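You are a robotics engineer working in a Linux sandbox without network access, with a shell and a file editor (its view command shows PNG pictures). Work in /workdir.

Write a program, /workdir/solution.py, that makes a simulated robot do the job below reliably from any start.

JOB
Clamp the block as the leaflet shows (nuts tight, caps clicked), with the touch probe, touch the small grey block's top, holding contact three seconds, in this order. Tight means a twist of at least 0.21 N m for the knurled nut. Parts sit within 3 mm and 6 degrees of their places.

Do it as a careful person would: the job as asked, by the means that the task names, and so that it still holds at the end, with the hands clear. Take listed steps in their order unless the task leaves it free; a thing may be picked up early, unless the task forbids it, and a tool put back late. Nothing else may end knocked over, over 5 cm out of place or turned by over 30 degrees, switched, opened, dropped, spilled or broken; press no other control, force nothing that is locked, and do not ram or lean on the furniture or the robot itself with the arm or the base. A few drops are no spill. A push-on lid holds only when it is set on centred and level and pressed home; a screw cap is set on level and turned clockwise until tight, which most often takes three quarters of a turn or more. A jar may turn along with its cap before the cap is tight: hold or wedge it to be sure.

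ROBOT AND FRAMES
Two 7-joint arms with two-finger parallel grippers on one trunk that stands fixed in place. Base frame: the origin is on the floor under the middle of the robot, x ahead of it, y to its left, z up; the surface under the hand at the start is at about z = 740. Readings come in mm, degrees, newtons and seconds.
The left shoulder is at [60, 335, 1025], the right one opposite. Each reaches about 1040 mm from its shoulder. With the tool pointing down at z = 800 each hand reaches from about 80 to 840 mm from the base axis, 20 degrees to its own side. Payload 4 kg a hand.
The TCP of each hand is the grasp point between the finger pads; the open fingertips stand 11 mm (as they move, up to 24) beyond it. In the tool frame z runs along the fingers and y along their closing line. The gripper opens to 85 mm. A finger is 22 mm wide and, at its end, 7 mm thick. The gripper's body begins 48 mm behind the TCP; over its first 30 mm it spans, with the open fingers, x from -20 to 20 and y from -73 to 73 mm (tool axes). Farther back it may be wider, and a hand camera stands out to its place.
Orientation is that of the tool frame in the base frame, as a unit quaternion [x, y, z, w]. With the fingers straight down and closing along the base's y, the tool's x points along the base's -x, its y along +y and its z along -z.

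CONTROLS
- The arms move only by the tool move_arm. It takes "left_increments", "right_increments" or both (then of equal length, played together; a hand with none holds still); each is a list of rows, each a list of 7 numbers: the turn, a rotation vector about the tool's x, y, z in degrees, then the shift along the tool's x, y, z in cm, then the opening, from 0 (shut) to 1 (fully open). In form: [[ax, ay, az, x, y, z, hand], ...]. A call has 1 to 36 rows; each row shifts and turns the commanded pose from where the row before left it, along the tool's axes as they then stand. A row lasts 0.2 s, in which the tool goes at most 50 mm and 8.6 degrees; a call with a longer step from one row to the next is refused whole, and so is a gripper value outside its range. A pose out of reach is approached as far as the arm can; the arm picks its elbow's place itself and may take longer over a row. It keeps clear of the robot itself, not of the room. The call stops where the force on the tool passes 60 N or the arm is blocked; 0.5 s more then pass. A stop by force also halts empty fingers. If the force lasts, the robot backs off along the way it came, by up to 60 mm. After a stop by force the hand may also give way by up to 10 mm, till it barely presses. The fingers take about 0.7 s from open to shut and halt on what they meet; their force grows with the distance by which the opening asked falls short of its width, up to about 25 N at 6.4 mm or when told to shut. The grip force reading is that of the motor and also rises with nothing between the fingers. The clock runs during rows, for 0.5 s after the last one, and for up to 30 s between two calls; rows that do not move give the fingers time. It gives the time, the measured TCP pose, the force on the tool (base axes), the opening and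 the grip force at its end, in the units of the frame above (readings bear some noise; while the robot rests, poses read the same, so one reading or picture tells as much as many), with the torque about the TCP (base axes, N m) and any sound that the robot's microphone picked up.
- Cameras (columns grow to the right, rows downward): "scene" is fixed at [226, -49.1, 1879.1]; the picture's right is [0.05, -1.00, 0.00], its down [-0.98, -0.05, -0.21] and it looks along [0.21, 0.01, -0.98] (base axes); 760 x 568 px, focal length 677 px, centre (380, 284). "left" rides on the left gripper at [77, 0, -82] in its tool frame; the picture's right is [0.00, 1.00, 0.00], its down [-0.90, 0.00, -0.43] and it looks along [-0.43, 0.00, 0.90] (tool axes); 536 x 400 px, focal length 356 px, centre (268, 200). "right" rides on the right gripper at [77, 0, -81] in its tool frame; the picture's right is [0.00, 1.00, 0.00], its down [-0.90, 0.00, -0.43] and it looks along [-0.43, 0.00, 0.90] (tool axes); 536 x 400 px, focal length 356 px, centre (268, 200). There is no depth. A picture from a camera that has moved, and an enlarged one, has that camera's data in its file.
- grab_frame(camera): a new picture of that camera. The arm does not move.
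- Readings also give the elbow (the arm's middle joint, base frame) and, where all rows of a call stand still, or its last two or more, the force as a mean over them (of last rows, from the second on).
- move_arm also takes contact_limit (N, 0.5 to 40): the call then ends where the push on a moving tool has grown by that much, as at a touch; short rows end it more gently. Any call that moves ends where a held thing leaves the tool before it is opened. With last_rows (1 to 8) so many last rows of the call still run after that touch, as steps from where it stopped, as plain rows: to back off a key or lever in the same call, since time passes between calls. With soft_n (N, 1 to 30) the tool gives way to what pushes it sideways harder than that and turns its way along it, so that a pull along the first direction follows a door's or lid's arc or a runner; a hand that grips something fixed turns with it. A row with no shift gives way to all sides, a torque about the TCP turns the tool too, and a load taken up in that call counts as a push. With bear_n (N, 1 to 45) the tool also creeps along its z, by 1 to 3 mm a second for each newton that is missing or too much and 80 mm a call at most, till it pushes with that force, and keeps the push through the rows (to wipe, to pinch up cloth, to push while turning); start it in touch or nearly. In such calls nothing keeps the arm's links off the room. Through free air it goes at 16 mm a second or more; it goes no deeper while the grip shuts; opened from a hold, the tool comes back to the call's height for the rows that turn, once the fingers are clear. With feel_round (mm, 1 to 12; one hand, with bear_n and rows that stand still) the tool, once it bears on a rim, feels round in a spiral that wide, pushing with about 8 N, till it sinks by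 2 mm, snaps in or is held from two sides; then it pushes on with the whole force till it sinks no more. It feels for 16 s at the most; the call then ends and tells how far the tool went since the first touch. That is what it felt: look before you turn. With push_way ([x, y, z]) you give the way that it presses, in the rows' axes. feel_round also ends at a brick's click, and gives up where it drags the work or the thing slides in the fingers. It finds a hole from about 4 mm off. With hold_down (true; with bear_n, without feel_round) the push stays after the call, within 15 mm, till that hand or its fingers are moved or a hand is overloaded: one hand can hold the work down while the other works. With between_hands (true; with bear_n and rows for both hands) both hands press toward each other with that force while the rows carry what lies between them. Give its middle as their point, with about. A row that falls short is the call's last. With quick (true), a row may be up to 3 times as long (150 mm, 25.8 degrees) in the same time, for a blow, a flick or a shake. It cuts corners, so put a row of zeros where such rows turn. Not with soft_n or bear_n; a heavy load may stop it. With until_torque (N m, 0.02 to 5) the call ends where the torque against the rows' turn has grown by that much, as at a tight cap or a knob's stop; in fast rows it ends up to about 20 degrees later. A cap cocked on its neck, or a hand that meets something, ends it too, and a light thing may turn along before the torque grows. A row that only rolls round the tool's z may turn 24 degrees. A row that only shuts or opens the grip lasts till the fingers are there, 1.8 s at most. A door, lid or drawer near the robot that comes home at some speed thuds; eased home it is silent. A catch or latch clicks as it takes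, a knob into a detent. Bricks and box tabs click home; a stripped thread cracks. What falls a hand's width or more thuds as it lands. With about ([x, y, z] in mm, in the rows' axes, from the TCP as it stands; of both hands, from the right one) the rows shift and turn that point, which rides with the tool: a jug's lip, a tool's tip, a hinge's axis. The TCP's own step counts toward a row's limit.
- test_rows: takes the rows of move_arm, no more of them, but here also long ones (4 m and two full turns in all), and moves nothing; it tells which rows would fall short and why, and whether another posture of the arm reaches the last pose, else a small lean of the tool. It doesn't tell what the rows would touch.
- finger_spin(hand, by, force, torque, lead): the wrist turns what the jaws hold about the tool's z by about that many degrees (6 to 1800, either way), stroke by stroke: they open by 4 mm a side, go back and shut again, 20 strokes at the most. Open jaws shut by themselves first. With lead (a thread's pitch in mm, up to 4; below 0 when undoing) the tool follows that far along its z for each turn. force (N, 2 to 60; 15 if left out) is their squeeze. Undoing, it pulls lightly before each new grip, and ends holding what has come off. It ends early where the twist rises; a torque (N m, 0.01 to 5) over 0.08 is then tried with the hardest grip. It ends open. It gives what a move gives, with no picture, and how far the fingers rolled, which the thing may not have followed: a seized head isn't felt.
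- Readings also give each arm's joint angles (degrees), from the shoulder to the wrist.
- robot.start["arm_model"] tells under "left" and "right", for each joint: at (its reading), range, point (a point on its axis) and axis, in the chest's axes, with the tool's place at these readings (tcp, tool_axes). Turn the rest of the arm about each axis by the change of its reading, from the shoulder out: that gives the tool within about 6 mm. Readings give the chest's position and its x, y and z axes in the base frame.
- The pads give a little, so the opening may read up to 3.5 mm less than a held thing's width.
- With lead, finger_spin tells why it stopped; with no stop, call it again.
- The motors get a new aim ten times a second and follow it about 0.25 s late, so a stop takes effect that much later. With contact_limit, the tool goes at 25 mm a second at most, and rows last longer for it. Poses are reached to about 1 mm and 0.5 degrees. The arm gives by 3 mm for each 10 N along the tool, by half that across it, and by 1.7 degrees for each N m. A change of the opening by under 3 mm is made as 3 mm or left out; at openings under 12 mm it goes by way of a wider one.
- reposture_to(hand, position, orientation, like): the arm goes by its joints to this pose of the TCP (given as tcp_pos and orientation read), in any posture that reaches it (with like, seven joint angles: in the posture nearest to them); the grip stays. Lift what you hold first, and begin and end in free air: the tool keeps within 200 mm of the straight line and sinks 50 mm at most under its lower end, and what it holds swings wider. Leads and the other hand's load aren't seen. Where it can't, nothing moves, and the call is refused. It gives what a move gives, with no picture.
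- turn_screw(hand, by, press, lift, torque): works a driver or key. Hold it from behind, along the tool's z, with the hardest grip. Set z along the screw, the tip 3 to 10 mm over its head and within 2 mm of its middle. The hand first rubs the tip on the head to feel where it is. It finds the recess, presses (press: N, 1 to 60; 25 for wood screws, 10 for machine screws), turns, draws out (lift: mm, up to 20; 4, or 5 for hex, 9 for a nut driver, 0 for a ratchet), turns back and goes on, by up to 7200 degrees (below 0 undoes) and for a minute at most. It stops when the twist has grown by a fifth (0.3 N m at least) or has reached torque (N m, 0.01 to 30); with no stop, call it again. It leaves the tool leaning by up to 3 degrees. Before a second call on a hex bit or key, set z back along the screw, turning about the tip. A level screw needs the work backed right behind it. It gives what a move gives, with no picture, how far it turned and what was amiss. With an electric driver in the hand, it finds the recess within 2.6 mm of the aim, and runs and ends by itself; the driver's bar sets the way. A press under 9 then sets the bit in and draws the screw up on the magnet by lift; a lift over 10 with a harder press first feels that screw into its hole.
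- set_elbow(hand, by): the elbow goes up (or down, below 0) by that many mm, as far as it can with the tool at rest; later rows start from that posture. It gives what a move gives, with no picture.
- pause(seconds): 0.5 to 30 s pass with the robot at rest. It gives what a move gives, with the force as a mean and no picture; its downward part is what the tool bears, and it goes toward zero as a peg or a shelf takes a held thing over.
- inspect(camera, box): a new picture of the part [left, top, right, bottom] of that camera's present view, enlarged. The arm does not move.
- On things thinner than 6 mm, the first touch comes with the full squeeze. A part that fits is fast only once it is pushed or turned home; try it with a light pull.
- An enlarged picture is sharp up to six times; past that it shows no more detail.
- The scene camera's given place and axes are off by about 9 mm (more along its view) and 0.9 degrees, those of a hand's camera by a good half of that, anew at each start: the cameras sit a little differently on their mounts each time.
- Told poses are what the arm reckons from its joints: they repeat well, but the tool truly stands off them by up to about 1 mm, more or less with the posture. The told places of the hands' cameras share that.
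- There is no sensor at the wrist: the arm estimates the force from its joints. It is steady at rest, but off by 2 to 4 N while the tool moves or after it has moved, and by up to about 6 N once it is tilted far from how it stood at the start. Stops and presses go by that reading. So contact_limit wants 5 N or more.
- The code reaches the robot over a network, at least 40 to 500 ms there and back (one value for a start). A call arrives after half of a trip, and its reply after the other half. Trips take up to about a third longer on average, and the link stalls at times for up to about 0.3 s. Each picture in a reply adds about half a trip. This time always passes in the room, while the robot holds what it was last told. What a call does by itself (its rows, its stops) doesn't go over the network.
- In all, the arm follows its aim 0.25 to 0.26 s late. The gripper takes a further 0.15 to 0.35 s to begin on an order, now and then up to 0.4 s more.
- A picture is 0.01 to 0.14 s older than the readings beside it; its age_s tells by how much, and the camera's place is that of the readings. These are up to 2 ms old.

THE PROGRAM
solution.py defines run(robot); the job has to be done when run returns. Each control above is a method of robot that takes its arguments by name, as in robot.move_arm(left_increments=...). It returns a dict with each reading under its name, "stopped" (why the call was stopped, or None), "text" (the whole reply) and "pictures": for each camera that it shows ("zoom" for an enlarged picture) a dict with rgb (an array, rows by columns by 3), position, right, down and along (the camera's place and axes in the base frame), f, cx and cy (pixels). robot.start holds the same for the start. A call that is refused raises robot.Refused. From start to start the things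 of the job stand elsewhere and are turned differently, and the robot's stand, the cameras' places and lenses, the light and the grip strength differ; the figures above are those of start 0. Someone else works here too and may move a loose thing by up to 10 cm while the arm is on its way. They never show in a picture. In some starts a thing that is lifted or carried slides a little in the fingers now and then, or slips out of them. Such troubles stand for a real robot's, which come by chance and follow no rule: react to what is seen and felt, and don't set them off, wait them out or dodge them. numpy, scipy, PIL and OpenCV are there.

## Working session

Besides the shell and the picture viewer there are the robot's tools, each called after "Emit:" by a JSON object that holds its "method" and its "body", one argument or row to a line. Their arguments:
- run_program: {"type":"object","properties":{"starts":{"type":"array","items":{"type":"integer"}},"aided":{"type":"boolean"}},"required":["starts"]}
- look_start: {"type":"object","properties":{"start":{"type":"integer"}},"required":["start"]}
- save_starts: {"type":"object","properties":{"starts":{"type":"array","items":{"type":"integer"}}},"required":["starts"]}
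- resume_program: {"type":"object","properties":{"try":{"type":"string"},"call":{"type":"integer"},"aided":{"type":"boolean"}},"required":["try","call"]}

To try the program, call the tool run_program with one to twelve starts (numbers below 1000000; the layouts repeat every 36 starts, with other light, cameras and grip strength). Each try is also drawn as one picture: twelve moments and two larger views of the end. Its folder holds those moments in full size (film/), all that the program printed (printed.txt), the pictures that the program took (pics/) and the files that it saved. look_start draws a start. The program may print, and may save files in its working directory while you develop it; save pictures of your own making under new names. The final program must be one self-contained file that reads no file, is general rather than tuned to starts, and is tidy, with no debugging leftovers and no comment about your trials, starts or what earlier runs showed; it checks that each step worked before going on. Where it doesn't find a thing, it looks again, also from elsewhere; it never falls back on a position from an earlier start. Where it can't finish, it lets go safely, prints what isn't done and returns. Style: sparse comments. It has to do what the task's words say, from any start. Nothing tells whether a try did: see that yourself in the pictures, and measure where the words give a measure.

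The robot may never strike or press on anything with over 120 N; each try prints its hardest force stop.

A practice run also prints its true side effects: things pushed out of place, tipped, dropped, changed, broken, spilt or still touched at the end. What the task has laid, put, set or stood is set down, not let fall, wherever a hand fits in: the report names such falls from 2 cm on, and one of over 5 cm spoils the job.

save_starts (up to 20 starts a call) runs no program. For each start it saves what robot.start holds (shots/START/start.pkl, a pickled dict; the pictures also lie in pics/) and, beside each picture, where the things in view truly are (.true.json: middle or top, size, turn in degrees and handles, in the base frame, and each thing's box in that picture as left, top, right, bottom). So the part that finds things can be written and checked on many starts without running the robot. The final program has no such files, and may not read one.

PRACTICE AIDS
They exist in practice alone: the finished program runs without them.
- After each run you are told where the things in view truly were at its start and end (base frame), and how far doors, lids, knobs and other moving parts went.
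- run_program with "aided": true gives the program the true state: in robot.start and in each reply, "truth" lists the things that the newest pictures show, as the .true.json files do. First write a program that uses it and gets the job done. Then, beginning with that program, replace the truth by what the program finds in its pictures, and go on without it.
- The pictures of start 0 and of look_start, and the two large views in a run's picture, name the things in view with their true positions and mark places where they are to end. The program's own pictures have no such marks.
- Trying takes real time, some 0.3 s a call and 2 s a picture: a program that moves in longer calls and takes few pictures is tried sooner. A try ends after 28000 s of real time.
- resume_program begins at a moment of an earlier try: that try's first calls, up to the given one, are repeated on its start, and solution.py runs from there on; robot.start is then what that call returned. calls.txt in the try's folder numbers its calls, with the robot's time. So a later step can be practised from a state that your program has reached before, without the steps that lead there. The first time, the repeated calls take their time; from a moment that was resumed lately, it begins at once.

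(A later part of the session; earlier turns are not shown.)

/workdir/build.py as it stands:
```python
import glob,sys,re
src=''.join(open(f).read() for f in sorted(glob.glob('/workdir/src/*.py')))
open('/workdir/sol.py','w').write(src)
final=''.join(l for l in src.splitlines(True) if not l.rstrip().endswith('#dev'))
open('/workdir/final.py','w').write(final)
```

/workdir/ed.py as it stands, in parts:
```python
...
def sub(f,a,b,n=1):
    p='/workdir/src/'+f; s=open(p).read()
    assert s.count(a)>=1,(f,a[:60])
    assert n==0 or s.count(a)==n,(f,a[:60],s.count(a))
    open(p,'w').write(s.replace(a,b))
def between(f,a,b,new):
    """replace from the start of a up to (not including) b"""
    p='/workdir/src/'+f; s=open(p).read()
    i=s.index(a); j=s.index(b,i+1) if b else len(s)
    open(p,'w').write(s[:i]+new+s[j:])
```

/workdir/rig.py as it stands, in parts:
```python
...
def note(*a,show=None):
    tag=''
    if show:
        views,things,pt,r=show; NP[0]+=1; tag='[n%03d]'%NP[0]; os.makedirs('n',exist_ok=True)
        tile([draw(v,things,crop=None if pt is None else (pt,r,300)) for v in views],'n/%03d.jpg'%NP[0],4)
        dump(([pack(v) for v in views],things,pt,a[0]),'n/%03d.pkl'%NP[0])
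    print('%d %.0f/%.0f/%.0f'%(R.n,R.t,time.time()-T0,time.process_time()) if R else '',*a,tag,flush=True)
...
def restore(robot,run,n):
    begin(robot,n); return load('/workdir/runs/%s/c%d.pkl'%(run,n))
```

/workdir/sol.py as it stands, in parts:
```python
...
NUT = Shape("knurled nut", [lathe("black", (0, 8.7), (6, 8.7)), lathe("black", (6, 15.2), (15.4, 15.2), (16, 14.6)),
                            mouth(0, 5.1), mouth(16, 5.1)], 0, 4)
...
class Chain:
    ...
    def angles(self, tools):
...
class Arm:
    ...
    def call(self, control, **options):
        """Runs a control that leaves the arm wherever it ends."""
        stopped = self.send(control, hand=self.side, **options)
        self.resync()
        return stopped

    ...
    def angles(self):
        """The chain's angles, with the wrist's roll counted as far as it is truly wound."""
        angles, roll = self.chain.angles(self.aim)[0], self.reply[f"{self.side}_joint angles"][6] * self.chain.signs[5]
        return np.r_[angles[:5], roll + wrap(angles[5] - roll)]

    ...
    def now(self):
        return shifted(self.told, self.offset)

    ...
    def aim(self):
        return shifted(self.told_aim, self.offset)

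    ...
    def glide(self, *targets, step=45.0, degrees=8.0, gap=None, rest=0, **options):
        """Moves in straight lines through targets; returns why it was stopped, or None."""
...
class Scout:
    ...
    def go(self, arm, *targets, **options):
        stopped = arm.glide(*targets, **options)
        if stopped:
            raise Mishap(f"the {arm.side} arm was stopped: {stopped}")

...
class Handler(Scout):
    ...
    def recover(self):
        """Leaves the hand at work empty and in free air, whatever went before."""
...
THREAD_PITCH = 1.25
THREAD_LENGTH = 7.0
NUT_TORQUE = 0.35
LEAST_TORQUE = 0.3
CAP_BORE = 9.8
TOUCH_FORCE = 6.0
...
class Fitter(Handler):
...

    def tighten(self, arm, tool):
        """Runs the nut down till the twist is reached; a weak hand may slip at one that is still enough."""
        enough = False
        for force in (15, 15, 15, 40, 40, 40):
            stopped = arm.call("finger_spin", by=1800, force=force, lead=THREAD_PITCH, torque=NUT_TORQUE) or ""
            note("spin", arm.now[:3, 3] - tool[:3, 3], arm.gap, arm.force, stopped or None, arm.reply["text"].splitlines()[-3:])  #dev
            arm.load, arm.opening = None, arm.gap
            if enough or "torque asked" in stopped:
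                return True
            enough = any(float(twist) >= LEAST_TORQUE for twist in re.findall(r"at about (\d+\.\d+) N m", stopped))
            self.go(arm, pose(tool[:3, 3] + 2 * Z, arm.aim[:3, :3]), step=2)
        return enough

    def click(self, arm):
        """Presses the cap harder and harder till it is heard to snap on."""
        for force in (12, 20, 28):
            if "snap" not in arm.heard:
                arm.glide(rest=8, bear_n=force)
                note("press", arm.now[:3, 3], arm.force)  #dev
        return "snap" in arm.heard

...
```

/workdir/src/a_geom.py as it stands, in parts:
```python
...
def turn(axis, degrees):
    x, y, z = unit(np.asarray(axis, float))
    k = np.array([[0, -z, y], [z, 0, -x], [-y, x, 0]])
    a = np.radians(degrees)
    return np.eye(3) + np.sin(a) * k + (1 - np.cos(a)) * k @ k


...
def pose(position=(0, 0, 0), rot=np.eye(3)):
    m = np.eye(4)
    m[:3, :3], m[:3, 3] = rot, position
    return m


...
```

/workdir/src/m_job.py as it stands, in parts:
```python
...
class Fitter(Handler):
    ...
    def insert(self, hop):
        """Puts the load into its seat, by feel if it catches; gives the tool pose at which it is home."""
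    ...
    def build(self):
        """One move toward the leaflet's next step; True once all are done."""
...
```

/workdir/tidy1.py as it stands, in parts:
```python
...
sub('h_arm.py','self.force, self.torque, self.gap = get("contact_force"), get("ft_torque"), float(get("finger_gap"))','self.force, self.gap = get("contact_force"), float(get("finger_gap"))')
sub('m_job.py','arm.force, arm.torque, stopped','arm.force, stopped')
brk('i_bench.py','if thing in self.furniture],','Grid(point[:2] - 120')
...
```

```bash
cd /workdir && for r in runs/02[4-7]*; do echo == $r; cat $r/printed.txt | cut -c1-230 | head -50; done; grep -n "spin" runs/023_*/log.txt | cut -c1-420
```

```text
== runs/024_start240
time: 1246.4
left_tcp_pos: [645.9, 50.6, 817.8]
left_orientation: [0.174, 0.985, 0.006, -0.003]
left_contact_force: [-2.2, -0.5, -1.4]
left_ft_torque: [-0.01, -0.3, 0.02]
left_finger_gap: 44.4
left_gripper_force: 0.0
left_joint angles: [13.0, 63.4, -36.0, 52.1, 33.8, 73.4, 157.9]
left_elbow: [426.0, 252.0, 1216.9]
right_tcp_pos: [476.1, -481.2, 1044.5]
right_orientation: [0.999, 0.001, 0.048, -0.003]
right_contact_force: [1.4, 0.3, 0.6]
right_ft_torque: [0.16, 0.21, 0.12]
right_finger_gap: 85.2
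right_gripper_force: 0.1
right_joint angles: [-37.3, 16.7, -20.9, 88.5, 4.2, 70.7, 16.4]
right_elbow: [151.0, -407.0, 1428.2]
left joints allow a turn about the tool's z of: [20.0, -360.0]
chest position: [-0.1, -0.0, 1024.8]
chest axes: [[1.0, 0.0, 0.0], [0.0, 1.0, 0.0], [0.0, 0.0, 1.0]]
    0 {'name': 'small strap clamp', 'centre': [645.0, 57.0, 776.0], 'yaw': 90.0, 'tilt': 0, 'foot_top_z': [770.0, 782.0]}
    0 {'name': 'thick washer', 'centre': [645.0, 50.0, 784.0], 'yaw': 63.0, 'tilt': 0, 'foot_top_z': [782.0, 786.0]}
    0 {'name': 'small strap clamp', 'centre': [645.0, -96.0, 776.0], 'yaw': -90.0, 'tilt': 0, 'foot_top_z': [770.0, 782.0]}
    0 {'name': 'thick washer', 'centre': [645.0, -90.0, 784.0], 'yaw': 80.0, 'tilt': 0, 'foot_top_z': [782.0, 786.0]}
    0 {'name': 'knurled nut', 'centre': [645.0, 50.0, 796.0], 'yaw': -95.0, 'tilt': 0, 'foot_top_z': [788.0, 804.0]}
0 1271.1 [645.5, 50.5, 817.8] [0.0, -0.3, -0.12] 121.3 None ['chest axes: [[1.0, 0.0, 0.0], [0.0, 1.0, 0.0], [0.0, 0.0, 1.0]]', 'fingers rolled: 140.0', 'strokes: 3']
    0 {'name': 'small strap clamp', 'centre': [645.0, 57.0, 776.0], 'yaw': 90.0, 'tilt': 0, 'foot_top_z': [770.0, 782.0]}
    0 {'name': 'thick washer', 'centre': [645.0, 50.0, 784.0], 'yaw': 63.0, 'tilt': 0, 'foot_top_z': [782.0, 786.0]}
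    0 {'name': 'small strap clamp', 'centre': [645.0, -96.0, 776.0], 'yaw': -90.0, 'tilt': 0, 'foot_top_z': [770.0, 782.0]}
    0 {'name': 'thick washer', 'centre': [645.0, -90.0, 784.0], 'yaw': 80.0, 'tilt': 0, 'foot_top_z': [782.0, 786.0]}
    0 {'name': 'knurled nut', 'centre': [645.0, 50.0, 795.0], 'yaw': 125.0, 'tilt': 0, 'foot_top_z': [787.0, 803.0]}
1 1288.1 [645.5, 50.5, 817.3] [0.16, 0.0, 0.05] 139.6 None ['chest axes: [[1.0, 0.0, 0.0], [0.0, 1.0, 0.0], [0.0, 0.0, 1.0]]', 'fingers rolled: 140.0', 'strokes: 2']
    1 {'name': 'small strap clamp', 'centre': [645.0, 57.0, 776.0], 'yaw': 90.0, 'tilt': 0, 'foot_top_z': [770.0, 782.0]}
    1 {'name': 'thick washer', 'centre': [645.0, 50.0, 784.0], 'yaw': 63.0, 'tilt': 0, 'foot_top_z': [782.0, 786.0]}
    1 {'name': 'small strap clamp', 'centre': [645.0, -96.0, 776.0], 'yaw': -90.0, 'tilt': 0, 'foot_top_z': [770.0, 782.0]}
    1 {'name': 'thick washer', 'centre': [645.0, -90.0, 784.0], 'yaw': 80.0, 'tilt': 0, 'foot_top_z': [782.0, 786.0]}
    1 {'name': 'knurled nut', 'centre': [645.0, 50.0, 795.0], 'yaw': -15.0, 'tilt': 0, 'foot_top_z': [787.0, 803.0]}
2 1305.3 [645.7, 50.2, 817.3] [-0.02, -0.19, 0.06] 157.9 None ['chest axes: [[1.0, 0.0, 0.0], [0.0, 1.0, 0.0], [0.0, 0.0, 1.0]]', 'fingers rolled: 140.0', 'strokes: 2']
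    2 {'name': 'small strap clamp', 'centre': [645.0, 57.0, 776.0], 'yaw': 90.0, 'tilt': 0, 'foot_top_z': [770.0, 782.0]}
    2 {'name': 'thick washer', 'centre': [645.0, 50.0, 784.0], 'yaw': 63.0, 'tilt': 0, 'foot_top_z': [782.0, 786.0]}
    2 {'name': 'small strap clamp', 'centre': [645.0, -96.0, 776.0], 'yaw': -90.0, 'tilt': 0, 'foot_top_z': [770.0, 782.0]}
    2 {'name': 'thick washer', 'centre': [645.0, -90.0, 784.0], 'yaw': 80.0, 'tilt': 0, 'foot_top_z': [782.0, 786.0]}
    2 {'name': 'knurled nut', 'centre': [645.0, 50.0, 794.0], 'yaw': -155.0, 'tilt': 0, 'foot_top_z': [786.0, 802.0]}
3 1330.0 [645.6, 50.6, 817.0] [-0.26, -0.26, -0.07] 120.9 None ['chest axes: [[1.0, 0.0, 0.0], [0.0, 1.0, 0.0], [0.0, 0.0, 1.0]]', 'fingers rolled: 140.0', 'strokes: 3']
    3 {'name': 'small strap clamp', 'centre': [645.0, 57.0, 776.0], 'yaw': 90.0, 'tilt': 0, 'foot_top_z': [770.0, 782.0]}
    3 {'name': 'thick washer', 'centre': [644.0, 50.0, 784.0], 'yaw': 63.0, 'tilt': 0, 'foot_top_z': [782.0, 786.0]}
    3 {'name': 'small strap clamp', 'centre': [645.0, -96.0, 776.0], 'yaw': -90.0, 'tilt': 0, 'foot_top_z': [770.0, 782.0]}
    3 {'name': 'thick washer', 'centre': [645.0, -90.0, 784.0], 'yaw': 80.0, 'tilt': 0, 'foot_top_z': [782.0, 786.0]}
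    3 {'name': 'knurled nut', 'centre': [645.0, 50.0, 794.0], 'yaw': 65.0, 'tilt': 0, 'foot_top_z': [786.0, 802.0]}
4 1349.2 [644.6, 50.5, 816.6] [-0.04, -0.06, 0.17] 138.4 None ['chest axes: [[1.0, 0.0, 0.0], [0.0, 1.0, 0.0], [0.0, 0.0, 1.0]]', 'fingers rolled: 140.0', 'strokes: 2']
== runs/025_start240
spun 1304 22.0 44.4 tz 0.09 0.09 0.08 None [('clamp', 90.0), ('d nut', 55.0)]
back 1311 -93.9 44.4 tz 0.12 0.06 0.06 None 
free+ 1316 -92.0 44.4 tz 0.14 0.15 0.14 None 
free+ 1321 -90.1 44.4 tz -0.04 -0.05 -0.03 None 
free+ 1326 -88.2 44.4 tz -0.03 -0.03 -0.03 None 
free+ 1331 -86.5 44.4 tz 0.19 0.17 0.19 None 
free+ 1336 -84.8 44.4 tz 0.04 0.04 0.03 None 
free+ 1341 -82.7 44.4 tz -0.05 -0.04 -0.06 None 
free- 1346 -84.5 44.4 tz 0.14 0.14 0.15 None 
free- 1351 -86.3 44.4 tz 0.13 0.11 0.12 None 
free- 1356 -88.4 44.4 tz -0.05 -0.04 -0.05 None 
free+ 1361 -86.7 44.4 tz 0.1 0.11 0.1 None 
free+ 1366 -84.9 44.4 tz 0.01 0.02 0.01 None 
free+ 1371 -82.8 44.4 tz 0.0 0.01 0.01 None 
shut 1377 -82.9 29.5 tz -0.01 -0.01 -0.03 None [('clamp', 90.0), ('d nut', 55.0)]
turn 1383 -79.5 29.5 tz 0.01 0.01 0.02 None 
turn 1388 -77.2 29.2 tz 0.19 0.15 0.14 None [('clamp', 90.0), ('d nut', 55.0)]
turn 1394 -74.5 28.8 tz 0.34 0.24 0.22 None 
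turn 1399 -71.9 28.8 tz 0.27 0.19 0.18 None [('clamp', 89.0), ('d nut', 51.0)]
turn 1405 -69.1 28.8 tz 0.26 0.2 0.18 None 
turn 1410 -65.9 28.8 tz 0.19 0.13 0.09 None [('clamp', 89.0), ('d nut', 45.0)]
turn 1415 -63.1 28.8 tz 0.27 0.17 0.16 None 
turn 1421 -60.4 29.2 tz 0.23 0.16 0.17 None [('clamp', 89.0), ('d nut', 40.0)]
turn 1426 -57.9 29.2 tz 0.21 0.13 0.12 None 
turn 1431 -54.9 29.2 tz 0.13 -0.01 -0.01 None [('clamp', 88.0), ('d nut', 34.0)]
turn 1437 -52.3 29.2 tz 0.18 0.09 0.05 None 
turn 1442 -49.5 29.2 tz 0.17 0.05 0.02 None [('clamp', 88.0), ('d nut', 29.0)]
turn 1448 -46.8 29.2 tz 0.22 0.12 0.08 None 
turn 1453 -44.0 29.2 tz 0.22 0.1 0.08 None [('clamp', 87.0), ('d nut', 25.0)]
turn 1459 -41.1 29.5 tz 0.19 0.06 0.06 None 
turn 1464 -38.5 29.5 tz 0.28 0.22 0.21 None [('clamp', 87.0), ('d nut', 24.0)]
turn 1469 -35.5 30.0 tz 0.25 0.2 0.17 None 
turn 1475 -32.7 30.0 tz 0.17 0.15 0.12 None [('clamp', 87.0), ('d nut', 23.0)]
turn 1480 -30.1 30.0 tz 0.04 0.07 0.01 None 
turn 1486 -27.5 30.0 tz 0.12 0.08 0.01 None [('clamp', 87.0), ('d nut', 23.0)]
turn 1491 -24.4 29.5 tz 0.01 -0.04 -0.05 None 
turn 1496 -21.3 29.2 tz 0.04 0.02 -0.01 None [('clamp', 86.0), ('d nut', 23.0)]
turn 1502 -18.6 29.2 tz 0.13 0.1 0.04 None 
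turn 1507 -16.2 29.2 tz 0.23 0.1 0.07 None [('clamp', 86.0), ('d nut', 22.0)]
turn 1513 -13.3 29.2 tz 0.25 0.16 0.15 None 
turn 1518 -10.7 29.5 tz 0.29 0.21 0.16 None [('clamp', 86.0), ('d nut', 21.0)]
open 1524 -10.1 44.9 tz -0.03 -0.03 -0.04 None [('clamp', 86.0), ('d nut', 21.0)]
free+ 1529 -8.3 44.9 tz -0.03 -0.02 -0.01 None 
free+ 1534 -6.3 44.9 tz -0.04 -0.03 -0.03 None 
free+ 1539 -4.7 44.9 tz 0.04 0.08 0.08 None 
== runs/026_start240
1296 [-6.4, 5.6, 5.8] 29.5 21.4 [0.0, 0.08, 0.03] 0.05 [('clamp', 90.0), ('d nut', -173.0)]
1301 [-6.8, 5.8, 5.7] 29.5 21.2 [0.0, 0.21, 0.19] 0.02 [('clamp', 90.0), ('d nut', 170.0)]
1306 [-6.8, 5.9, 5.8] 29.2 21.7 [0.04, 0.03, 0.07] -0.04 [('clamp', 90.0), ('d nut', 150.0)]
1312 [-6.8, 5.7, 5.6] 30.0 21.8 [-0.06, 0.11, -0.01] 0.12 [('clamp', 90.0), ('d nut', 132.0)]
1316 [-6.9, 6.0, 5.9] 29.2 22.0 [0.06, 0.14, 0.14] 0.0 [('clamp', 90.0), ('d nut', 115.0)]
1322 [-6.7, 5.9, 6.0] 30.0 22.1 [0.1, 0.01, 0.02] -0.01 [('clamp', 90.0), ('d nut', 97.0)]
1327 [-7.0, 5.7, 6.0] 28.8 22.0 [0.06, 0.13, 0.12] 0.01 [('clamp', 90.0), ('d nut', 86.0)]
1333 [-6.9, 5.9, 6.0] 30.0 21.6 [0.06, 0.09, 0.02] 0.07 [('clamp', 90.0), ('d nut', 69.0)]
1338 [-6.6, 5.8, 5.8] 28.8 21.8 [-0.02, 0.13, 0.12] 0.01 [('clamp', 90.0), ('d nut', 57.0)]
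1342 [-7.0, 6.0, 5.9] 29.2 21.8 [-0.08, 0.16, 0.06] 0.1 [('clamp', 90.0), ('d nut', 55.0)]
1348 [-6.8, 6.1, 6.1] 29.5 21.7 [0.2, 0.21, -0.04] 0.25 [('clamp', 90.0), ('d nut', 48.0)]
1352 [-6.9, 5.2, 5.7] 29.2 22.0 [0.19, 0.21, 0.14] 0.07 [('clamp', 90.0), ('d nut', 31.0)]
1358 [-6.8, 5.6, 5.6] 29.2 21.5 [0.11, 0.16, -0.01] 0.17 [('clamp', 90.0), ('d nut', 29.0)]
1364 [-6.7, 5.7, 5.7] 29.2 21.8 [0.03, 0.14, 0.03] 0.11 [('clamp', 90.0), ('d nut', 28.0)]
1370 [-6.6, 5.7, 5.7] 29.2 21.8 [-0.08, 0.23, 0.07] 0.16 [('clamp', 89.0), ('d nut', 28.0)]
1375 [-6.6, 5.9, 5.9] 29.2 22.1 [-0.01, 0.12, 0.0] 0.12 [('clamp', 89.0), ('d nut', 28.0)]
1380 [-6.9, 5.2, 5.7] 28.8 21.6 [0.11, 0.17, 0.09] 0.08 [('clamp', 89.0), ('d nut', 28.0)]
1385 [-7.1, 5.8, 5.8] 28.8 21.8 [0.05, 0.23, 0.08] 0.15 [('clamp', 89.0), ('d nut', 28.0)]
== runs/027_start240
0.1 1253 rolled 96 29.5 [0.11, -0.01, 0.06] -0.07 [('clamp', 90.0), ('d nut', 174.0)] None
0.15 1260 rolled 96 29.5 [0.03, 0.05, 0.06] -0.01 [('clamp', 90.0), ('d nut', 80.0)] None
0.15 1268 rolled 96 30.0 [0.12, 0.09, 0.0] 0.09 [('clamp', 90.0), ('d nut', -17.0)] None
0.2 1275 rolled 96 29.5 [0.1, -0.02, -0.05] 0.03 [('clamp', 90.0), ('d nut', -114.0)] None
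0.2 1283 rolled 96 29.2 [-0.01, 0.01, 0.06] -0.05 [('clamp', 90.0), ('d nut', 149.0)] None
0.2 1290 rolled 96 28.8 [0.04, 0.21, 0.09] 0.12 [('clamp', 90.0), ('d nut', 59.0)] None
0.25 1296 rolled 26 28.8 [-0.04, -0.11, 0.0] -0.11 [('clamp', 90.0), ('d nut', 38.0)] stopped in row 3 (left hand): the torque grew by the amount asked; the commanded pose is now the measured one
0.25 1303 rolled 8 28.8 [0.04, -0.06, -0.04] -0.02 [('clamp', 90.0), ('d nut', 27.0)] stopped in row 2 (left hand): the torque grew by the amount asked; the commanded pose is now the measured one
0.25 1309 rolled 17 29.2 [0.03, 0.23, 0.21] 0.02 [('clamp', 90.0), ('d nut', 22.0)] stopped in row 3 (left hand): the torque grew by the amount asked; the commanded pose is now the measured one
0.25 1316 rolled 96 30.0 [0.08, 0.11, -0.06] 0.17 [('clamp', 90.0), ('d nut', 19.0)] None
0.25 1324 rolled 96 30.0 [0.13, 0.09, 0.04] 0.05 [('clamp', 90.0), ('d nut', 18.0)] None
0.3 1331 rolled 54 29.5 [0.03, 0.13, 0.05] 0.08 [('clamp', 89.0), ('d nut', 17.0)] stopped in row 4 (left hand): the torque grew by the amount asked; the commanded pose is now the measured one
0.3 1339 rolled 96 30.0 [0.1, 0.12, -0.06] 0.18 [('clamp', 89.0), ('d nut', 16.0)] None
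0.35 1346 rolled 52 29.2 [-0.04, 0.05, 0.02] 0.03 [('clamp', 89.0), ('d nut', 16.0)] stopped in row 4 (left hand): the torque grew by the amount asked; the commanded pose is now the measured one
0.35 1353 rolled 96 30.0 [0.0, 0.28, 0.11] 0.17 [('clamp', 89.0), ('d nut', 15.0)] None
0.4 1360 rolled 96 30.0 [0.17, 0.23, 0.09] 0.14 [('clamp', 89.0), ('d nut', 15.0)] None
0.5 1368 rolled 96 30.0 [0.07, 0.14, 0.01] 0.13 [('clamp', 89.0), ('d nut', 14.0)] None
0.25 1375 rolled 85 29.2 [0.04, -0.11, 0.03] -0.14 [('clamp', 89.0), ('d nut', 14.0)] stopped in row 6 (left hand): the torque grew by the amount asked; the commanded pose is now the measured one
0.25 1382 rolled 26 29.2 [0.11, 0.22, 0.06] 0.16 [('clamp', 89.0), ('d nut', 13.0)] stopped in row 3 (left hand): the torque grew by the amount asked; the commanded pose is now the measured one
runs/023_start201/log.txt:211:437 789/851/105 spin [-0.6  -0.47  6.33] 44.4 [-0.4  0.1  0.8] None ['chest axes: [[1.0, 0.0, 0.0], [0.0, 1.0, 0.0], [0.0, 0.0, 1.0]]', 'fingers rolled: 920.0', 'strokes: 6'] 
runs/023_start201/log.txt:212:439 850/902/105 spin [-0.5   0.03  1.23] 43.9 [-0.6 -0.8 -0.4] None ['chest axes: [[1.0, 0.0, 0.0], [0.0, 1.0, 0.0], [0.0, 0.0, 1.0]]', 'fingers rolled: 710.0', 'strokes: 5'] 
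runs/023_start201/log.txt:213:441 915/982/105 spin [-0.9   0.13  0.13] 43.7 [-0.5  0.3 -0.2] the twist at the wrist rose to the torque asked for ['fingers rolled: 527.0', 'strokes: 6', 'stopped: the twist at the wrist rose to the torque asked for'] 
runs/023_start201/log.txt:227:467 1020/1093/107 spin [-0.54 -0.56  4.73] 43.9 [1.3 1.2 0.4] None ['chest axes: [[1.0, 0.0, 0.0], [0.0, 1.0, 0.0], [0.0, 0.0, 1.0]]', 'fingers rolled: 900.0', 'strokes: 6'] 
runs/023_start201/log.txt:228:469 1081/1155/107 spin [-1.24 -0.56 -0.37] 43.9 [0.1 0.6 0.7] None ['chest axes: [[1.0, 0.0, 0.0], [0.0, 1.0, 0.0], [0.0, 0.0, 1.0]]', 'fingers rolled: 720.0', 'strokes: 5'] 
runs/023_start201/log.txt:229:471 1147/1228/107 spin [-1.24 -0.66  0.83] 43.9 [0.8 1.9 0.2] the twist at the wrist rose to the torque asked for ['fingers rolled: 579.0', 'strokes: 6', 'stopped: the twist at the wrist rose to the torque asked for'] 
runs/023_start240/log.txt:239:637 1184/1235/170 spin [-1.28 -0.27  2.64] 44.4 [ 0.2 -0.4 -2.6] None ['chest axes: [[1.0, 0.0, 0.0], [0.0, 1.0, 0.0], [0.0, 0.0, 1.0]]', 'fingers rolled: 900.0', 'strokes: 6'] 
runs/023_start240/log.txt:240:639 1245/1301/170 spin [-0.58 -0.07 -2.06] 44.4 [-1.3 -0.8 -1. ] None ['chest axes: [[1.0, 0.0, 0.0], [0.0, 1.0, 0.0], [0.0, 0.0, 1.0]]', 'fingers rolled: 710.0', 'strokes: 5'] 
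runs/023_start240/log.txt:241:641 1307/1369/170 spin [-0.88  0.13 -0.56] 44.4 [-1.  -0.1 -1.9] None ['chest axes: [[1.0, 0.0, 0.0], [0.0, 1.0, 0.0], [0.0, 0.0, 1.0]]', 'fingers rolled: 720.0', 'strokes: 5'] 
runs/023_start240/log.txt:242:643 1368/1455/170 spin [-1.08 -0.17  2.04] 44.4 [-0.8 -0.5 -2. ] None ['chest axes: [[1.0, 0.0, 0.0], [0.0, 1.0, 0.0], [0.0, 0.0, 1.0]]', 'fingers rolled: 428.0', 'strokes: 5'] 
runs/023_start240/log.txt:243:645 1429/1542/170 spin [-0.68 -0.57  1.14] 44.9 [-0.9 -0.7 -2.3] None ['chest axes: [[1.0, 0.0, 0.0], [0.0, 1.0, 0.0], [0.0, 0.0, 1.0]]', 'fingers rolled: 660.0', 'strokes: 5'] 
runs/023_start240/log.txt:244:647 1491/1625/170 spin [-0.78  0.53  2.04] 44.9 [-1.4 -0.7 -1.6] None ['chest axes: [[1.0, 0.0, 0.0], [0.0, 1.0, 0.0], [0.0, 0.0, 1.0]]', 'fingers rolled: 541.0', 'strokes: 6'] 
runs/023_start240/log.txt:252:667 1577/1722/174 spin [-0.3  -0.1   0.86] 43.9 [ 0.2 -2.  -2.5] the twist at the wrist rose to the torque asked for ['fingers rolled: 351.0', 'strokes: 6', 'stopped: the twist at the wrist rose to the torque asked for'] 
runs/023_start240/log.txt:271:706 1705/1841/182 spin [ 0.53 -0.    4.94] 44.9 [-0.3  2.4  0.2] None ['chest axes: [[1.0, 0.0, 0.0], [0.0, 1.0, 0.0], [0.0, 0.0, 1.0]]', 'fingers rolled: 900.0', 'strokes: 6'] 
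runs/023_start240/log.txt:272:708 1767/1905/182 spin [-0.27 -0.2  -0.76] 44.4 [-0.4 -0.1 -0.2] None ['chest axes: [[1.0, 0.0, 0.0], [0.0, 1.0, 0.0], [0.0, 0.0, 1.0]]', 'fingers rolled: 730.0', 'strokes: 5'] 
runs/023_start240/log.txt:273:710 1838/2001/182 spin [ 0.13 -0.7   0.74] 43.9 [-1.5  0.7  0.3] the twist at the wrist rose to the torque asked for ['fingers rolled: 579.0', 'strokes: 6', 'stopped: the twist at the wrist rose to the torque asked for'] 
runs/023_start305/log.txt:236:592 1121/1209/194 spin [-0.25  0.27  4.85] 44.8 [-0.2  1.6  0.2] None ['chest axes: [[1.0, 0.0, 0.0], [0.0, 1.0, 0.0], [0.0, 0.0, 1.0]]', 'fingers rolled: 890.0', 'strokes: 6'] 
runs/023_start305/log.txt:237:594 1196/1282/194 spin [-1.65  0.77 -0.15] 44.5 [-1.1  1.3 -0.1] None ['chest axes: [[1.0, 0.0, 0.0], [0.0, 1.0, 0.0], [0.0, 0.0, 1.0]]', 'fingers rolled: 900.0', 'strokes: 6'] 
runs/023_start305/log.txt:238:596 1252/1345/194 spin [-1.25  0.67  0.55] 44.5 [0.3 1.9 0.1] the twist at the wrist rose to the torque asked for ['fingers rolled: 403.0', 'strokes: 5', 'stopped: the twist at the wrist rose to the torque asked for'] 
runs/023_start305/log.txt:258:636 1381/1483/201 spin [-0.12  0.2   5.44] 44.8 [-1.   0.2  0.1] None ['chest axes: [[1.0, 0.0, 0.0], [0.0, 1.0, 0.0], [0.0, 0.0, 1.0]]', 'fingers rolled: 900.0', 'strokes: 6'] 
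runs/023_start305/log.txt:259:638 1454/1559/201 spin [-0.12 -0.1  -1.36] 44.8 [-0.9  1.6  2.2] None ['chest axes: [[1.0, 0.0, 0.0], [0.0, 1.0, 0.0], [0.0, 0.0, 1.0]]', 'fingers rolled: 900.0', 'strokes: 6'] 
runs/023_start305/log.txt:260:640 1509/1630/201 spin [0.38 0.2  0.24] 45.2 [ 0.5 -0.2  1.3] the twist at the wrist rose to the torque asked for ['fingers rolled: 435.0', 'strokes: 5', 'stopped: the twist at the wrist rose to the torque asked for'] 
runs/023_start318/log.txt:226:522 924/1050/170 spin [-0.46  0.18  5.46] 44.4 [0.  1.5 0.2] None ['chest axes: [[1.0, 0.0, 0.0], [0.0, 1.0, 0.0], [0.0, 0.0, 1.0]]', 'fingers rolled: 910.0', 'strokes: 6'] 
runs/023_start318/log.txt:227:524 998/1129/170 spin [-0.16 -0.22 -1.94] 44.0 [-1.4  1.7 -1.5] None ['chest axes: [[1.0, 0.0, 0.0], [0.0, 1.0, 0.0], [0.0, 0.0, 1.0]]', 'fingers rolled: 900.0', 'strokes: 6'] 
runs/023_start318/log.txt:228:526 1050/1181/170 spin [-0.46 -0.02  1.76] 44.4 [-0.8  1.4 -0.2] the twist at the wrist rose to the torque asked for ['fingers rolled: 373.0', 'strokes: 5', 'stopped: the twist at the wrist rose to the torque asked for'] 
runs/023_start318/log.txt:249:572 1189/1314/179 spin [-0.11 -0.16  4.45] 44.4 [ 0.8  0.  -0.5] None ['chest axes: [[1.0, 0.0, 0.0], [0.0, 1.0, 0.0], [0.0, 0.0, 1.0]]', 'fingers rolled: 920.0', 'strokes: 6'] 
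runs/023_start318/log.txt:250:574 1249/1371/179 spin [-0.01 -0.06 -0.25] 44.0 [ 1.7  0.  -0.5] None ['chest axes: [[1.0, 0.0, 0.0], [0.0, 1.0, 0.0], [0.0, 0.0, 1.0]]', 'fingers rolled: 710.0', 'strokes: 5'] 
runs/023_start318/log.txt:251:576 1315/1457/179 spin [-0.21  0.04  0.95] 44.4 [ 1.2 -1.2 -0.4] the twist at the wrist rose to the torque asked for ['fingers rolled: 553.0', 'strokes: 6', 'stopped: the twist at the wrist rose to the torque asked for'] 
```

```bash
cd /workdir && for f in runs/02[0-3]_*/log.txt runs/01[6-9]_*/log.txt; do awk '/ feed /{l=$0} / spin /{if(l!=""){print l; l=""}}' $f | cut -c1-230 | sed 's/stopped in row.*measured one//' | grep -o '\[.*' ; done 2>/dev/null | head -70; grep -n "def go" -A28 src/k_scout.py; grep -n "def rise" -A16 src/k_scout.py
```

```text
[-0.31 -0.23  7.5 ] [0.1 1.8 0.7] 
[ 0.41 -0.82  5.36] [-1.8  2.9 10.8] 
[0.01 0.31 7.36] [-0.1  0.2  2.2] 
[0.01 0.2  6.28] [-5.8 -1.4 11.3] 
[-0.22 -0.34  7.06] [-0.2  0.3  3.7] 
[-0.31  0.34  7.09] [-0.3  1.9  3.4] 
[-0.13 -0.05  6.63] [-0.6 -0.1  1.8] 
[-0.07 -0.25  7.01] [ 0.8 -0.2  1.2] 
[-0.11 -0.22  7.33] [-0.8 -0.5  1.3] 
[-0.17 -0.3   7.07] [2.2 0.5 0.6] 
[ 1.   -0.18  6.97] [-2.7 -0.8 15.5] 
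[-0.04 -0.11  6.76] [-0.2  0.1  2.5] 
[-0.34 -0.1   6.82] [-1.4 -1.2  2.9] 
[ 0.16 -0.27  7.64] [-0.2  1.6  0.5] 
[-0.35  0.3   6.97] [0.6 0.6 2.3] 
[-0.62 -0.08  7.14] [-1.6  1.4  3.2] 
[-0.09  0.02  7.47] [-0.2  1.7  2.4] 
[ 0.03 -0.59  6.94] [0.9 1.3 1.8] 
[-0.41  0.47  7.02] [-5.2  3.7 10.6] 
[-0.4  -0.39  6.91] [ 0.8 -0.5  0.1] 
[0.06 0.14 6.18] [-2.2  0.6 12.3] 
[-0.66 -0.09  7.22] [-1.6 -0.9  1. ] 
[ 0.04 -0.19  6.69] [-3.4  2.6 10.8] 
[-0.13 -0.19  7.09] [-3.6 -3.1 12.2] 
[0.37 0.18 7.51] [-0.6  0.1  0.7] 
[0.   0.   0.06] [-2.1  0.6  1.5] 
[ 1.44 -0.74  3.69] [-2.3  0.6  6.9] 
[0.07 0.45 5.73] [-3.7  0.8 12.2] 
[-0.07  0.01  6.85] [-2.4 -4.2 10.3] 
[-0.03  0.06  7.37] [-1.2 -0.7  1.3] 
[-0.2   0.17  7.29] [0.9 0.6 0.7] 
[-0.02 -0.2   7.62] [0.7 0.3 1.7] 
[-0.36 -0.47  7.39] [-6.3 -1.9 10.1] 
[-0.13  0.05  7.25] [-0.6 -0.9  1.5] 
[-0.43  0.3   7.23] [-2.1 -1.4  0.4] 
[-0.81  0.05  7.27] [-2.1  1.5  0.4] 
[-0.2  -0.02  7.18] [-5.1 -4.1 11.1] 
[-0.59  0.32  6.74] [0.2 0.1 1. ] 
[-0.77 -0.19  6.99] [-0.3  2.   1. ] 
[-0.3  -0.47  7.53] [-0.3 -1.6  1.2] 
[-0.74 -0.06  6.83] [-4.6 -2.6 11.9] 
[-0.58  0.03  7.34] [ 2.  -0.5  1.1] 
[0.   0.   0.06] [-1.9 -1.5  1.6] 
[-0.07 -0.    7.34] [-0.4 -0.6  3.6] 
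[-0.25  0.07  7.15] [-4.4  5.3 11. ] 
[-0.32 -0.1   6.84] [-5.  -1.4 13.8] 
[-0.16  0.08  7.26] [0.1 0.9 1.7] 
[-0.11 -0.26  7.35] [ 0.5 -0.7  1.2] 
[-0.03  0.13  7.05] [ 0.8 -0.8  0.9] 
[-0.21  0.05  7.32] [-4.1 -2.3 14.8] 
[-0.18 -0.29  6.66] [-7.1  1.7 13.2] 
[-0.45  0.29  6.36] [-1.3  1.   2.3] 
[ 0.33 -0.19  7.25] [0.2 0.8 0.1] 
[-0.22  0.24  6.66] [-5.8 -1.6 12.5] 
[-0.25 -0.23  6.93] [0.8 0.4 0.7] 
[-0.15  0.31  7.11] [-0.2 -0.3  0.4] 
[-0.45 -0.    7.06] [1.9 0.8 3.1] 
[-0.3  -0.06  7.08] [-3.9 -2.  11.8] 
[-0.23  0.19  7.16] [-0.5  1.2  2. ] 
[-0.13 -0.02  7.42] [0.2 1.1 2.3] 
[-0.7   0.17  7.47] [0.3 2.4 1.7] 
[-0.02  0.45  6.78] [0.  1.4 0.9] 
[-0.59  0.3   6.99] [-1.8 -0.3  2.3] 
[-0.22  0.04  7.05] [0.4 0.8 3.7] 
[-0.21  0.2   7.37] [-0.2 -0.4  3.6] 
[-0.54  0.13  6.75] [-0.7 -0.2  0.3] 
[-0.51  0.41  6.92] [-2.2  1.9  1.6] 
[-0.14 -0.23  7.53] [-3.7  2.  13.7] 
[-0.25  0.01  7.43] [-1.7  0.1 -0.3] 
[-0.09 -0.22  7.23] [ 1.  -1.7  1.8] 
67:    def go(self, arm, *targets, **options):
68-        stopped = arm.glide(*targets, **options)
69-        if stopped:
70-            raise Mishap(f"the {arm.side} arm was stopped: {stopped}")
71-
72-    def travel(self, arm, target, gap=None):
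73-        """To target if that is in free air, else to over it."""
74-        if self.busy not in (None, arm):
75-            self.park(self.busy)
76-        self.busy = arm
77-        self.rise(arm)
78-        way = self.airway(arm, target)
79-        self.go(arm, *way[1:], step=49, degrees=8.5, gap=gap, rest=1)
80-        if not arm.on_track():
81-            note("off track", arm.side, arm.missed, arm.reply["text"].splitlines()[-3:], arm.reply[arm.side + "_joint angles"], arm.chain.joints(way[-1]))  #dev
82-            self.go(arm, way[-1], rest=1)
83-        if not arm.on_track():
84-            self.go(arm, shifted(arm.aim, 60 * Z))
85-            arm.reposture(shifted(way[-1], 60 * Z))
86-            self.go(arm, way[-1], rest=1)
87-
88-    def parking(self, arm):
89-        return looking(np.array([400, 480 * arm.sign, BENCH_Z]), 420, 0, 20)
90-
91-    def park(self, arm):
92-        self.travel(arm, self.parking(arm))
93-        self.busy = None
94-
95-    def tour(self, arm, centre):
61:    def rise(self, arm):
62-        """Straight up to where the hand is free."""
63-        lack = -self.sky().above(apply(arm.aim, hand_points(arm)))
64-        if lack > 3:
65-            self.go(arm, shifted(arm.aim, lack * Z), step=25)
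66-
67-    def go(self, arm, *targets, **options):
68-        stopped = arm.glide(*targets, **options)
69-        if stopped:
70-            raise Mishap(f"the {arm.side} arm was stopped: {stopped}")
71-
72-    def travel(self, arm, target, gap=None):
73-        """To target if that is in free air, else to over it."""
74-        if self.busy not in (None, arm):
75-            self.park(self.busy)
76-        self.busy = arm
77-        self.rise(arm)
```

```bash
cd /workdir && ls runs/023_start240 | head -50; cat runs/027_start240/solution.py 2>/dev/null | head -40; grep -n "^NUT" -B1 -A4 src/b_shapes.py; cat ed.py
```

```text
c118.pkl
c138.pkl
c158.pkl
c178.pkl
c258.pkl
c413.pkl
c433.pkl
c453.pkl
c475.pkl
c495.pkl
c515.pkl
c555.pkl
c576.pkl
c617.pkl
c672.pkl
c69.pkl
c715.pkl
c736.pkl
c761.pkl
c798.pkl
c852.pkl
calls.txt
film
film.png
log.txt
n
pics
printed.txt
solution.py
def tr(robot):
    o=robot.grab_frame(camera='left')
    T=o['truth']; T=T['things'] if isinstance(T,dict) else T
    return [(t['name'][-5:],t['yaw']) for t in T if any(k in t['name'] for k in('nut','strap')) and abs(t['centre'][1]-53)<10]
def run(robot):
    def mv(rows,**k): return robot.move_arm(left_increments=rows,**k)
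    g=40/85
    mv([[0,0,-20,0,0,0,g]]*8)
    def stroke(lim,n=6,d=16):
        a=mv([[0,0,0,0,0,0,0]])
        b=mv([[0,0,d,0,0,d/360*.125,0]]*n,until_torque=lim)
        c=mv([[0,0,0,0,0,0,g]])
        t=tr(robot)
        from scipy.spatial.transform import Rotation as R
        r=(R.from_quat(a['left_orientation']).inv()*R.from_quat(b['left_orientation'])).as_rotvec(degrees=True)[2]
        print(lim,round(b['time']),'rolled %.0f'%r,b['left_finger_gap'],[x['left_ft_torque'][2] for x in (a,b,c)],round(b['left_ft_torque'][2]-c['left_ft_torque'][2],2),t,b['stopped'])
        mv([[0,0,-r/6,0,0,0,g]]*6)
    for lim in (0.1,0.15,0.15,0.2,0.2,0.2,0.25,0.25,0.25,0.25,0.25,0.3,0.3,0.35,0.35,0.4,0.5,0.25,0.25): stroke(lim)
178-WASHER = Shape("washer", [lathe("steel", (0, 10.9), (0.4, 11.3), (3.6, 11.3), (4, 10.9)), mouth(0, 5), mouth(4, 5)])
179:NUT = Shape("knurled nut", [lathe("black", (0, 8.7), (6, 8.7)), lathe("black", (6, 15.2), (15.4, 15.2), (16, 14.6)),
180-                            mouth(0, 5.1), mouth(16, 5.1)], 0, 4)
181-CAP = Shape("spatter cap", [lathe("yellow", (0, 8), (13, 8), (16, 5)), mouth(0, 6)])
182-STRAP = Shape("strap clamp", [prism("blue", [(-46, 0), (-46, 11.8), (14, 11.8), (32, 3.8), (32, 0)], (-11, 11)),
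183-                              mouth(0, 4.9), mouth(11.8, 4.9)], 1, 5)
import sys
def sub(f,a,b,n=1):
    p='/workdir/src/'+f; s=open(p).read()
    assert s.count(a)>=1,(f,a[:60])
    assert n==0 or s.count(a)==n,(f,a[:60],s.count(a))
    open(p,'w').write(s.replace(a,b))
def between(f,a,b,new):
    """replace from the start of a up to (not including) b"""
    p='/workdir/src/'+f; s=open(p).read()
    i=s.index(a); j=s.index(b,i+1) if b else len(s)
    open(p,'w').write(s[:i]+new+s[j:])
```

```bash
cd /workdir && cat > e1.py <<'EOF'
from ed import *
between('m_job.py','    def tighten(self, arm, tool):','    def click(self, arm):','''    def run_down(self, arm, tool):
        """Spins the nut till it is about down, or till the twist rises."""
        left = 360 * min((arm.now - tool)[2, 3], THREAD_LENGTH) / THREAD_PITCH
        for _ in range(4):
            if left < STROKE:
                return
            stopped = arm.call("finger_spin", by=min(left, 1800), lead=THREAD_PITCH, torque=MOST_TWIST)
            note("spin", left, arm.now[:3, 3] - tool[:3, 3], arm.gap, arm.force, stopped or None, arm.reply["text"].splitlines()[-3:])  #dev
            arm.load, arm.opening = None, arm.gap
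            left = 0 if stopped else left - arm.reply["fingers rolled"]
            self.go(arm, pose(tool[:3, 3] + 2 * Z, arm.aim[:3, :3]), step=2)

    def stroke(self, arm, tool, twist):
        """Turns the nut clockwise with a new, hard grip; True if it resisted with that twist."""
        arm.load = None
        arm.glide(gap=NUT_OPENING)
        back = min(145 - STROKE - arm.angles()[5], 0)
        centred = pose(tool[:3, 3], arm.aim[:3, :3])
        self.go(arm, centred, centred @ pose(rot=turn(Z, back)), step=2, degrees=20)
        arm.glide(gap=0)
        gripped = abs(arm.gap - 2 * NUT.radius) < 4
        stopped = arm.glide(arm.aim @ pose(rot=turn(Z, STROKE)), degrees=STROKE / 5.9, until_torque=twist)
        note("stroke", twist, round(back), round(arm.angles()[5]), arm.now[:3, 3] - tool[:3, 3], arm.gap, arm.force, arm.reply[arm.side + "_ft_torque"], (stopped or "")[:60])  #dev
        return gripped and "torque" in (stopped or "")

    def tighten(self, arm, tool):
        """Turns the nut till it has twice resisted with the twist asked for, and then some more for a margin."""
        self.run_down(arm, tool)
        felt = 0
        for _ in range(16):
            felt += self.stroke(arm, tool, LEAST_TWIST)
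            if felt == 2:
                for _ in range(3):
                    self.stroke(arm, tool, MOST_TWIST)
                return True
        return False

''')
sub('m_job.py','''NUT_TORQUE = 0.35
LEAST_TORQUE = 0.3
''','''LEAST_TWIST, MOST_TWIST = 0.22, 0.4
STROKE = 96.0
NUT_OPENING = 42.0
''')
EOF
python3 e1.py; grep -n "^import\|^from" src/a_geom.py; grep -n "\bre\.\|radius =" src/*.py; python3 -c "
import sol; print(sol.NUT.radius)"; sed -n 1,40p src/g_hand.py | head -60; grep -n "fingers rolled" runs/024_start240/solution.py
```

```text
5:import copy
6:import itertools
7:import re
8:from collections import namedtuple
9:from functools import cached_property, lru_cache
11:import cv2
12:import numpy as np
13:from scipy import ndimage
14:from scipy.optimize import least_squares
15:from scipy.spatial import ConvexHull
16:from scipy.spatial.transform import Rotation
src/b_shapes.py:72:        self.radius = np.linalg.norm(self.corners - self.middle, axis=1).max()
16.90562036720333


# ---------------------------------------------------------------- the gripper

CAMERA_TILT = 25.55
MOUNT = pose((77.0, 0.0, -81.4), turn(Y, -CAMERA_TILT) @ turn(Z, 90))
FULL_GAP = 85.0
EMPTY_GAP = 3.0
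PAD_WIDTH = 22.0


def fingertip(gap):
    """How far the fingertips stand beyond the TCP at this opening."""
    return 24.4 - 57.15 + np.sqrt(57.15 ** 2 - (gap / 2 - 5.2) ** 2)


def finger_pieces(gap):
    tip, pieces = fingertip(gap), []
    pad = [(0, 0, 11), (7, 0, 11), (11, 7, 11), (13.5, 24, 11), (14, 38, 11), (0, 38, 11)]
    link = [(0, 37, 14), (15, 36, 14), (28, 43, 19.5), (33, 52, 19.5), (0, 50, 19.5)]
    for side in (-1, 1):
        for section, extra in ((pad, []), (link, [(max(65, 59 + gap / 6), -62, 19.5), (20, -62, 19.5)])):
            rows = [(gap / 2 + out, tip - back, half) for out, back, half in section] + extra
            pieces.append(Piece("black", np.array([(x * half, side * y, z) for y, z, half in rows for x in (-1, 1)])))
    return pieces


@lru_cache(maxsize=None)
def fingers(gap):
    return Shape("fingers", finger_pieces(gap), spacing=2.3)


HAND_BODY = Shape("hand", [
    box("black", (-20, 20), (-73, 73), (-85, -62)), box("black", (-20, 20), (-40, 40), (-105, -47)),
    box("black", (-57, -20), (-20, 20), (-118, -81)), lathe("black", (-150, 40), (-90, 40), sides=12),
    prism("black", [(30, -118), (66, -93), (88, -81), (98, -103), (75, -118)], (-24, 24)),
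    box("black", (30, 78), (-46, 46), (-168, -136)), lathe("black", (-340, 60), (-150, 50), sides=12)], spacing=7)
```

```bash
cd /workdir && cat > e1.py <<'EOF'
from ed import *
sub('m_job.py','''        gripped = abs(arm.gap - 2 * NUT.radius) < 4
''','')
sub('m_job.py','return gripped and "torque" in','return "torque" in')
sub('m_job.py','degrees=STROKE / 5.9,','degrees=17,')
sub('a_geom.py','import re\n','')
EOF
python3 e1.py; python3 build.py; python3 lint.py; grep -n "checkpoint" runs/023_start240/log.txt | sed -n 14,17p; cat > solution.py <<'EOF'
import sys; sys.path.insert(0,'/workdir')
import rig, sol, traceback
def run(robot):
    try:
        job,_=rig.restore(robot,'023_start240',617)
        while sum(s.shape is sol.NUT for s in job.bench.built)<2:
            job.recover(); job.build()
        a=job.busy
        import numpy as np
        for t in job.robot.truth if hasattr(job,'robot') else []: print(t)
    except Exception: print(traceback.format_exc())
EOF
```

```text
2535 lines; >120: 0 max 120
[]
209:576 1015/1066/157 == checkpoint 576 
228:617 1085/1141/166 == checkpoint 617 
254:672 1581/1726/174 == checkpoint 672 
275:715 1842/2005/183 == checkpoint 715 
```

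Emit:
{"method": "resume_program", "body": {
  "try": "023_start240",
  "call": 617,
  "aided": true
}}

```text
start 240: the program ran to its end; ended at 1622 s after 140 calls; force stops 0; side effects: none; picture: runs/028_start240/film.png
truly, at the start (base frame, mm): locating pin middle [461.0, 144.0, 760.0], turned -132.0 degrees; locating pin middle [493.0, 320.0, 760.0], turned 132.0 degrees; locating pin middle [497.0, 276.0, 760.0], turned -167.0 degrees; locating pin middle [779.0, 46.0, 760.0], turned 101.0 degrees; copper chill plate middle [585.0, -238.0, 755.0], turned -90.0 degrees; small grey block middle [505.0, 9.0, 771.0], turned 81.0 degrees; heel post middle [763.0, 237.0, 753.0], turned -36.0 degrees; brass bush middle [499.0, 188.0, 746.0], turned -130.0 degrees; small strap clamp middle [770.0, -167.0, 746.0], turned 119.0 degrees; thick washer middle [664.0, 151.0, 767.0], turned 90.0 degrees; heel post middle [439.0, 236.0, 753.0], turned 126.0 degrees; brass bush middle [604.0, 239.0, 764.0], turned 154.0 degrees; small strap clamp middle [802.0, -313.0, 746.0], turned -94.0 degrees; thick washer middle [664.0, 197.0, 767.0], turned 90.0 degrees; knurled nut middle [562.0, 386.0, 748.0], turned 101.0 degrees; spatter cap middle [608.0, -55.0, 766.0], turned -38.0 degrees
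truly, at the end (base frame, mm): locating pin middle [610.0, 15.0, 763.0], turned -146.0 degrees; locating pin middle [680.0, 15.0, 763.0], turned 102.0 degrees; locating pin middle [610.0, -55.0, 763.0], turned 178.0 degrees; locating pin middle [680.0, -55.0, 763.0], turned 71.0 degrees; copper chill plate middle [645.0, -19.0, 761.0], turned -89.0 degrees; small grey block middle [645.0, -20.0, 795.0], turned 91.0 degrees; brass bush middle [645.0, 50.0, 764.0], turned -163.0 degrees; small strap clamp middle [645.0, 57.0, 776.0], turned 89.0 degrees; thick washer middle [644.0, 50.0, 784.0], turned 62.0 degrees; heel post middle [645.0, 85.0, 756.0], turned 81.0 degrees; brass bush middle [645.0, -90.0, 764.0], turned -88.0 degrees; small strap clamp middle [645.0, -96.0, 776.0], turned -91.0 degrees; thick washer middle [646.0, -90.0, 784.0], turned 79.0 degrees; knurled nut middle [645.0, 50.0, 794.0], turned 18.0 degrees; spatter cap middle [406.0, -75.0, 748.0], turned -53.0 degrees; knurled nut middle [645.0, -90.0, 794.0], turned 115.0 degrees
```

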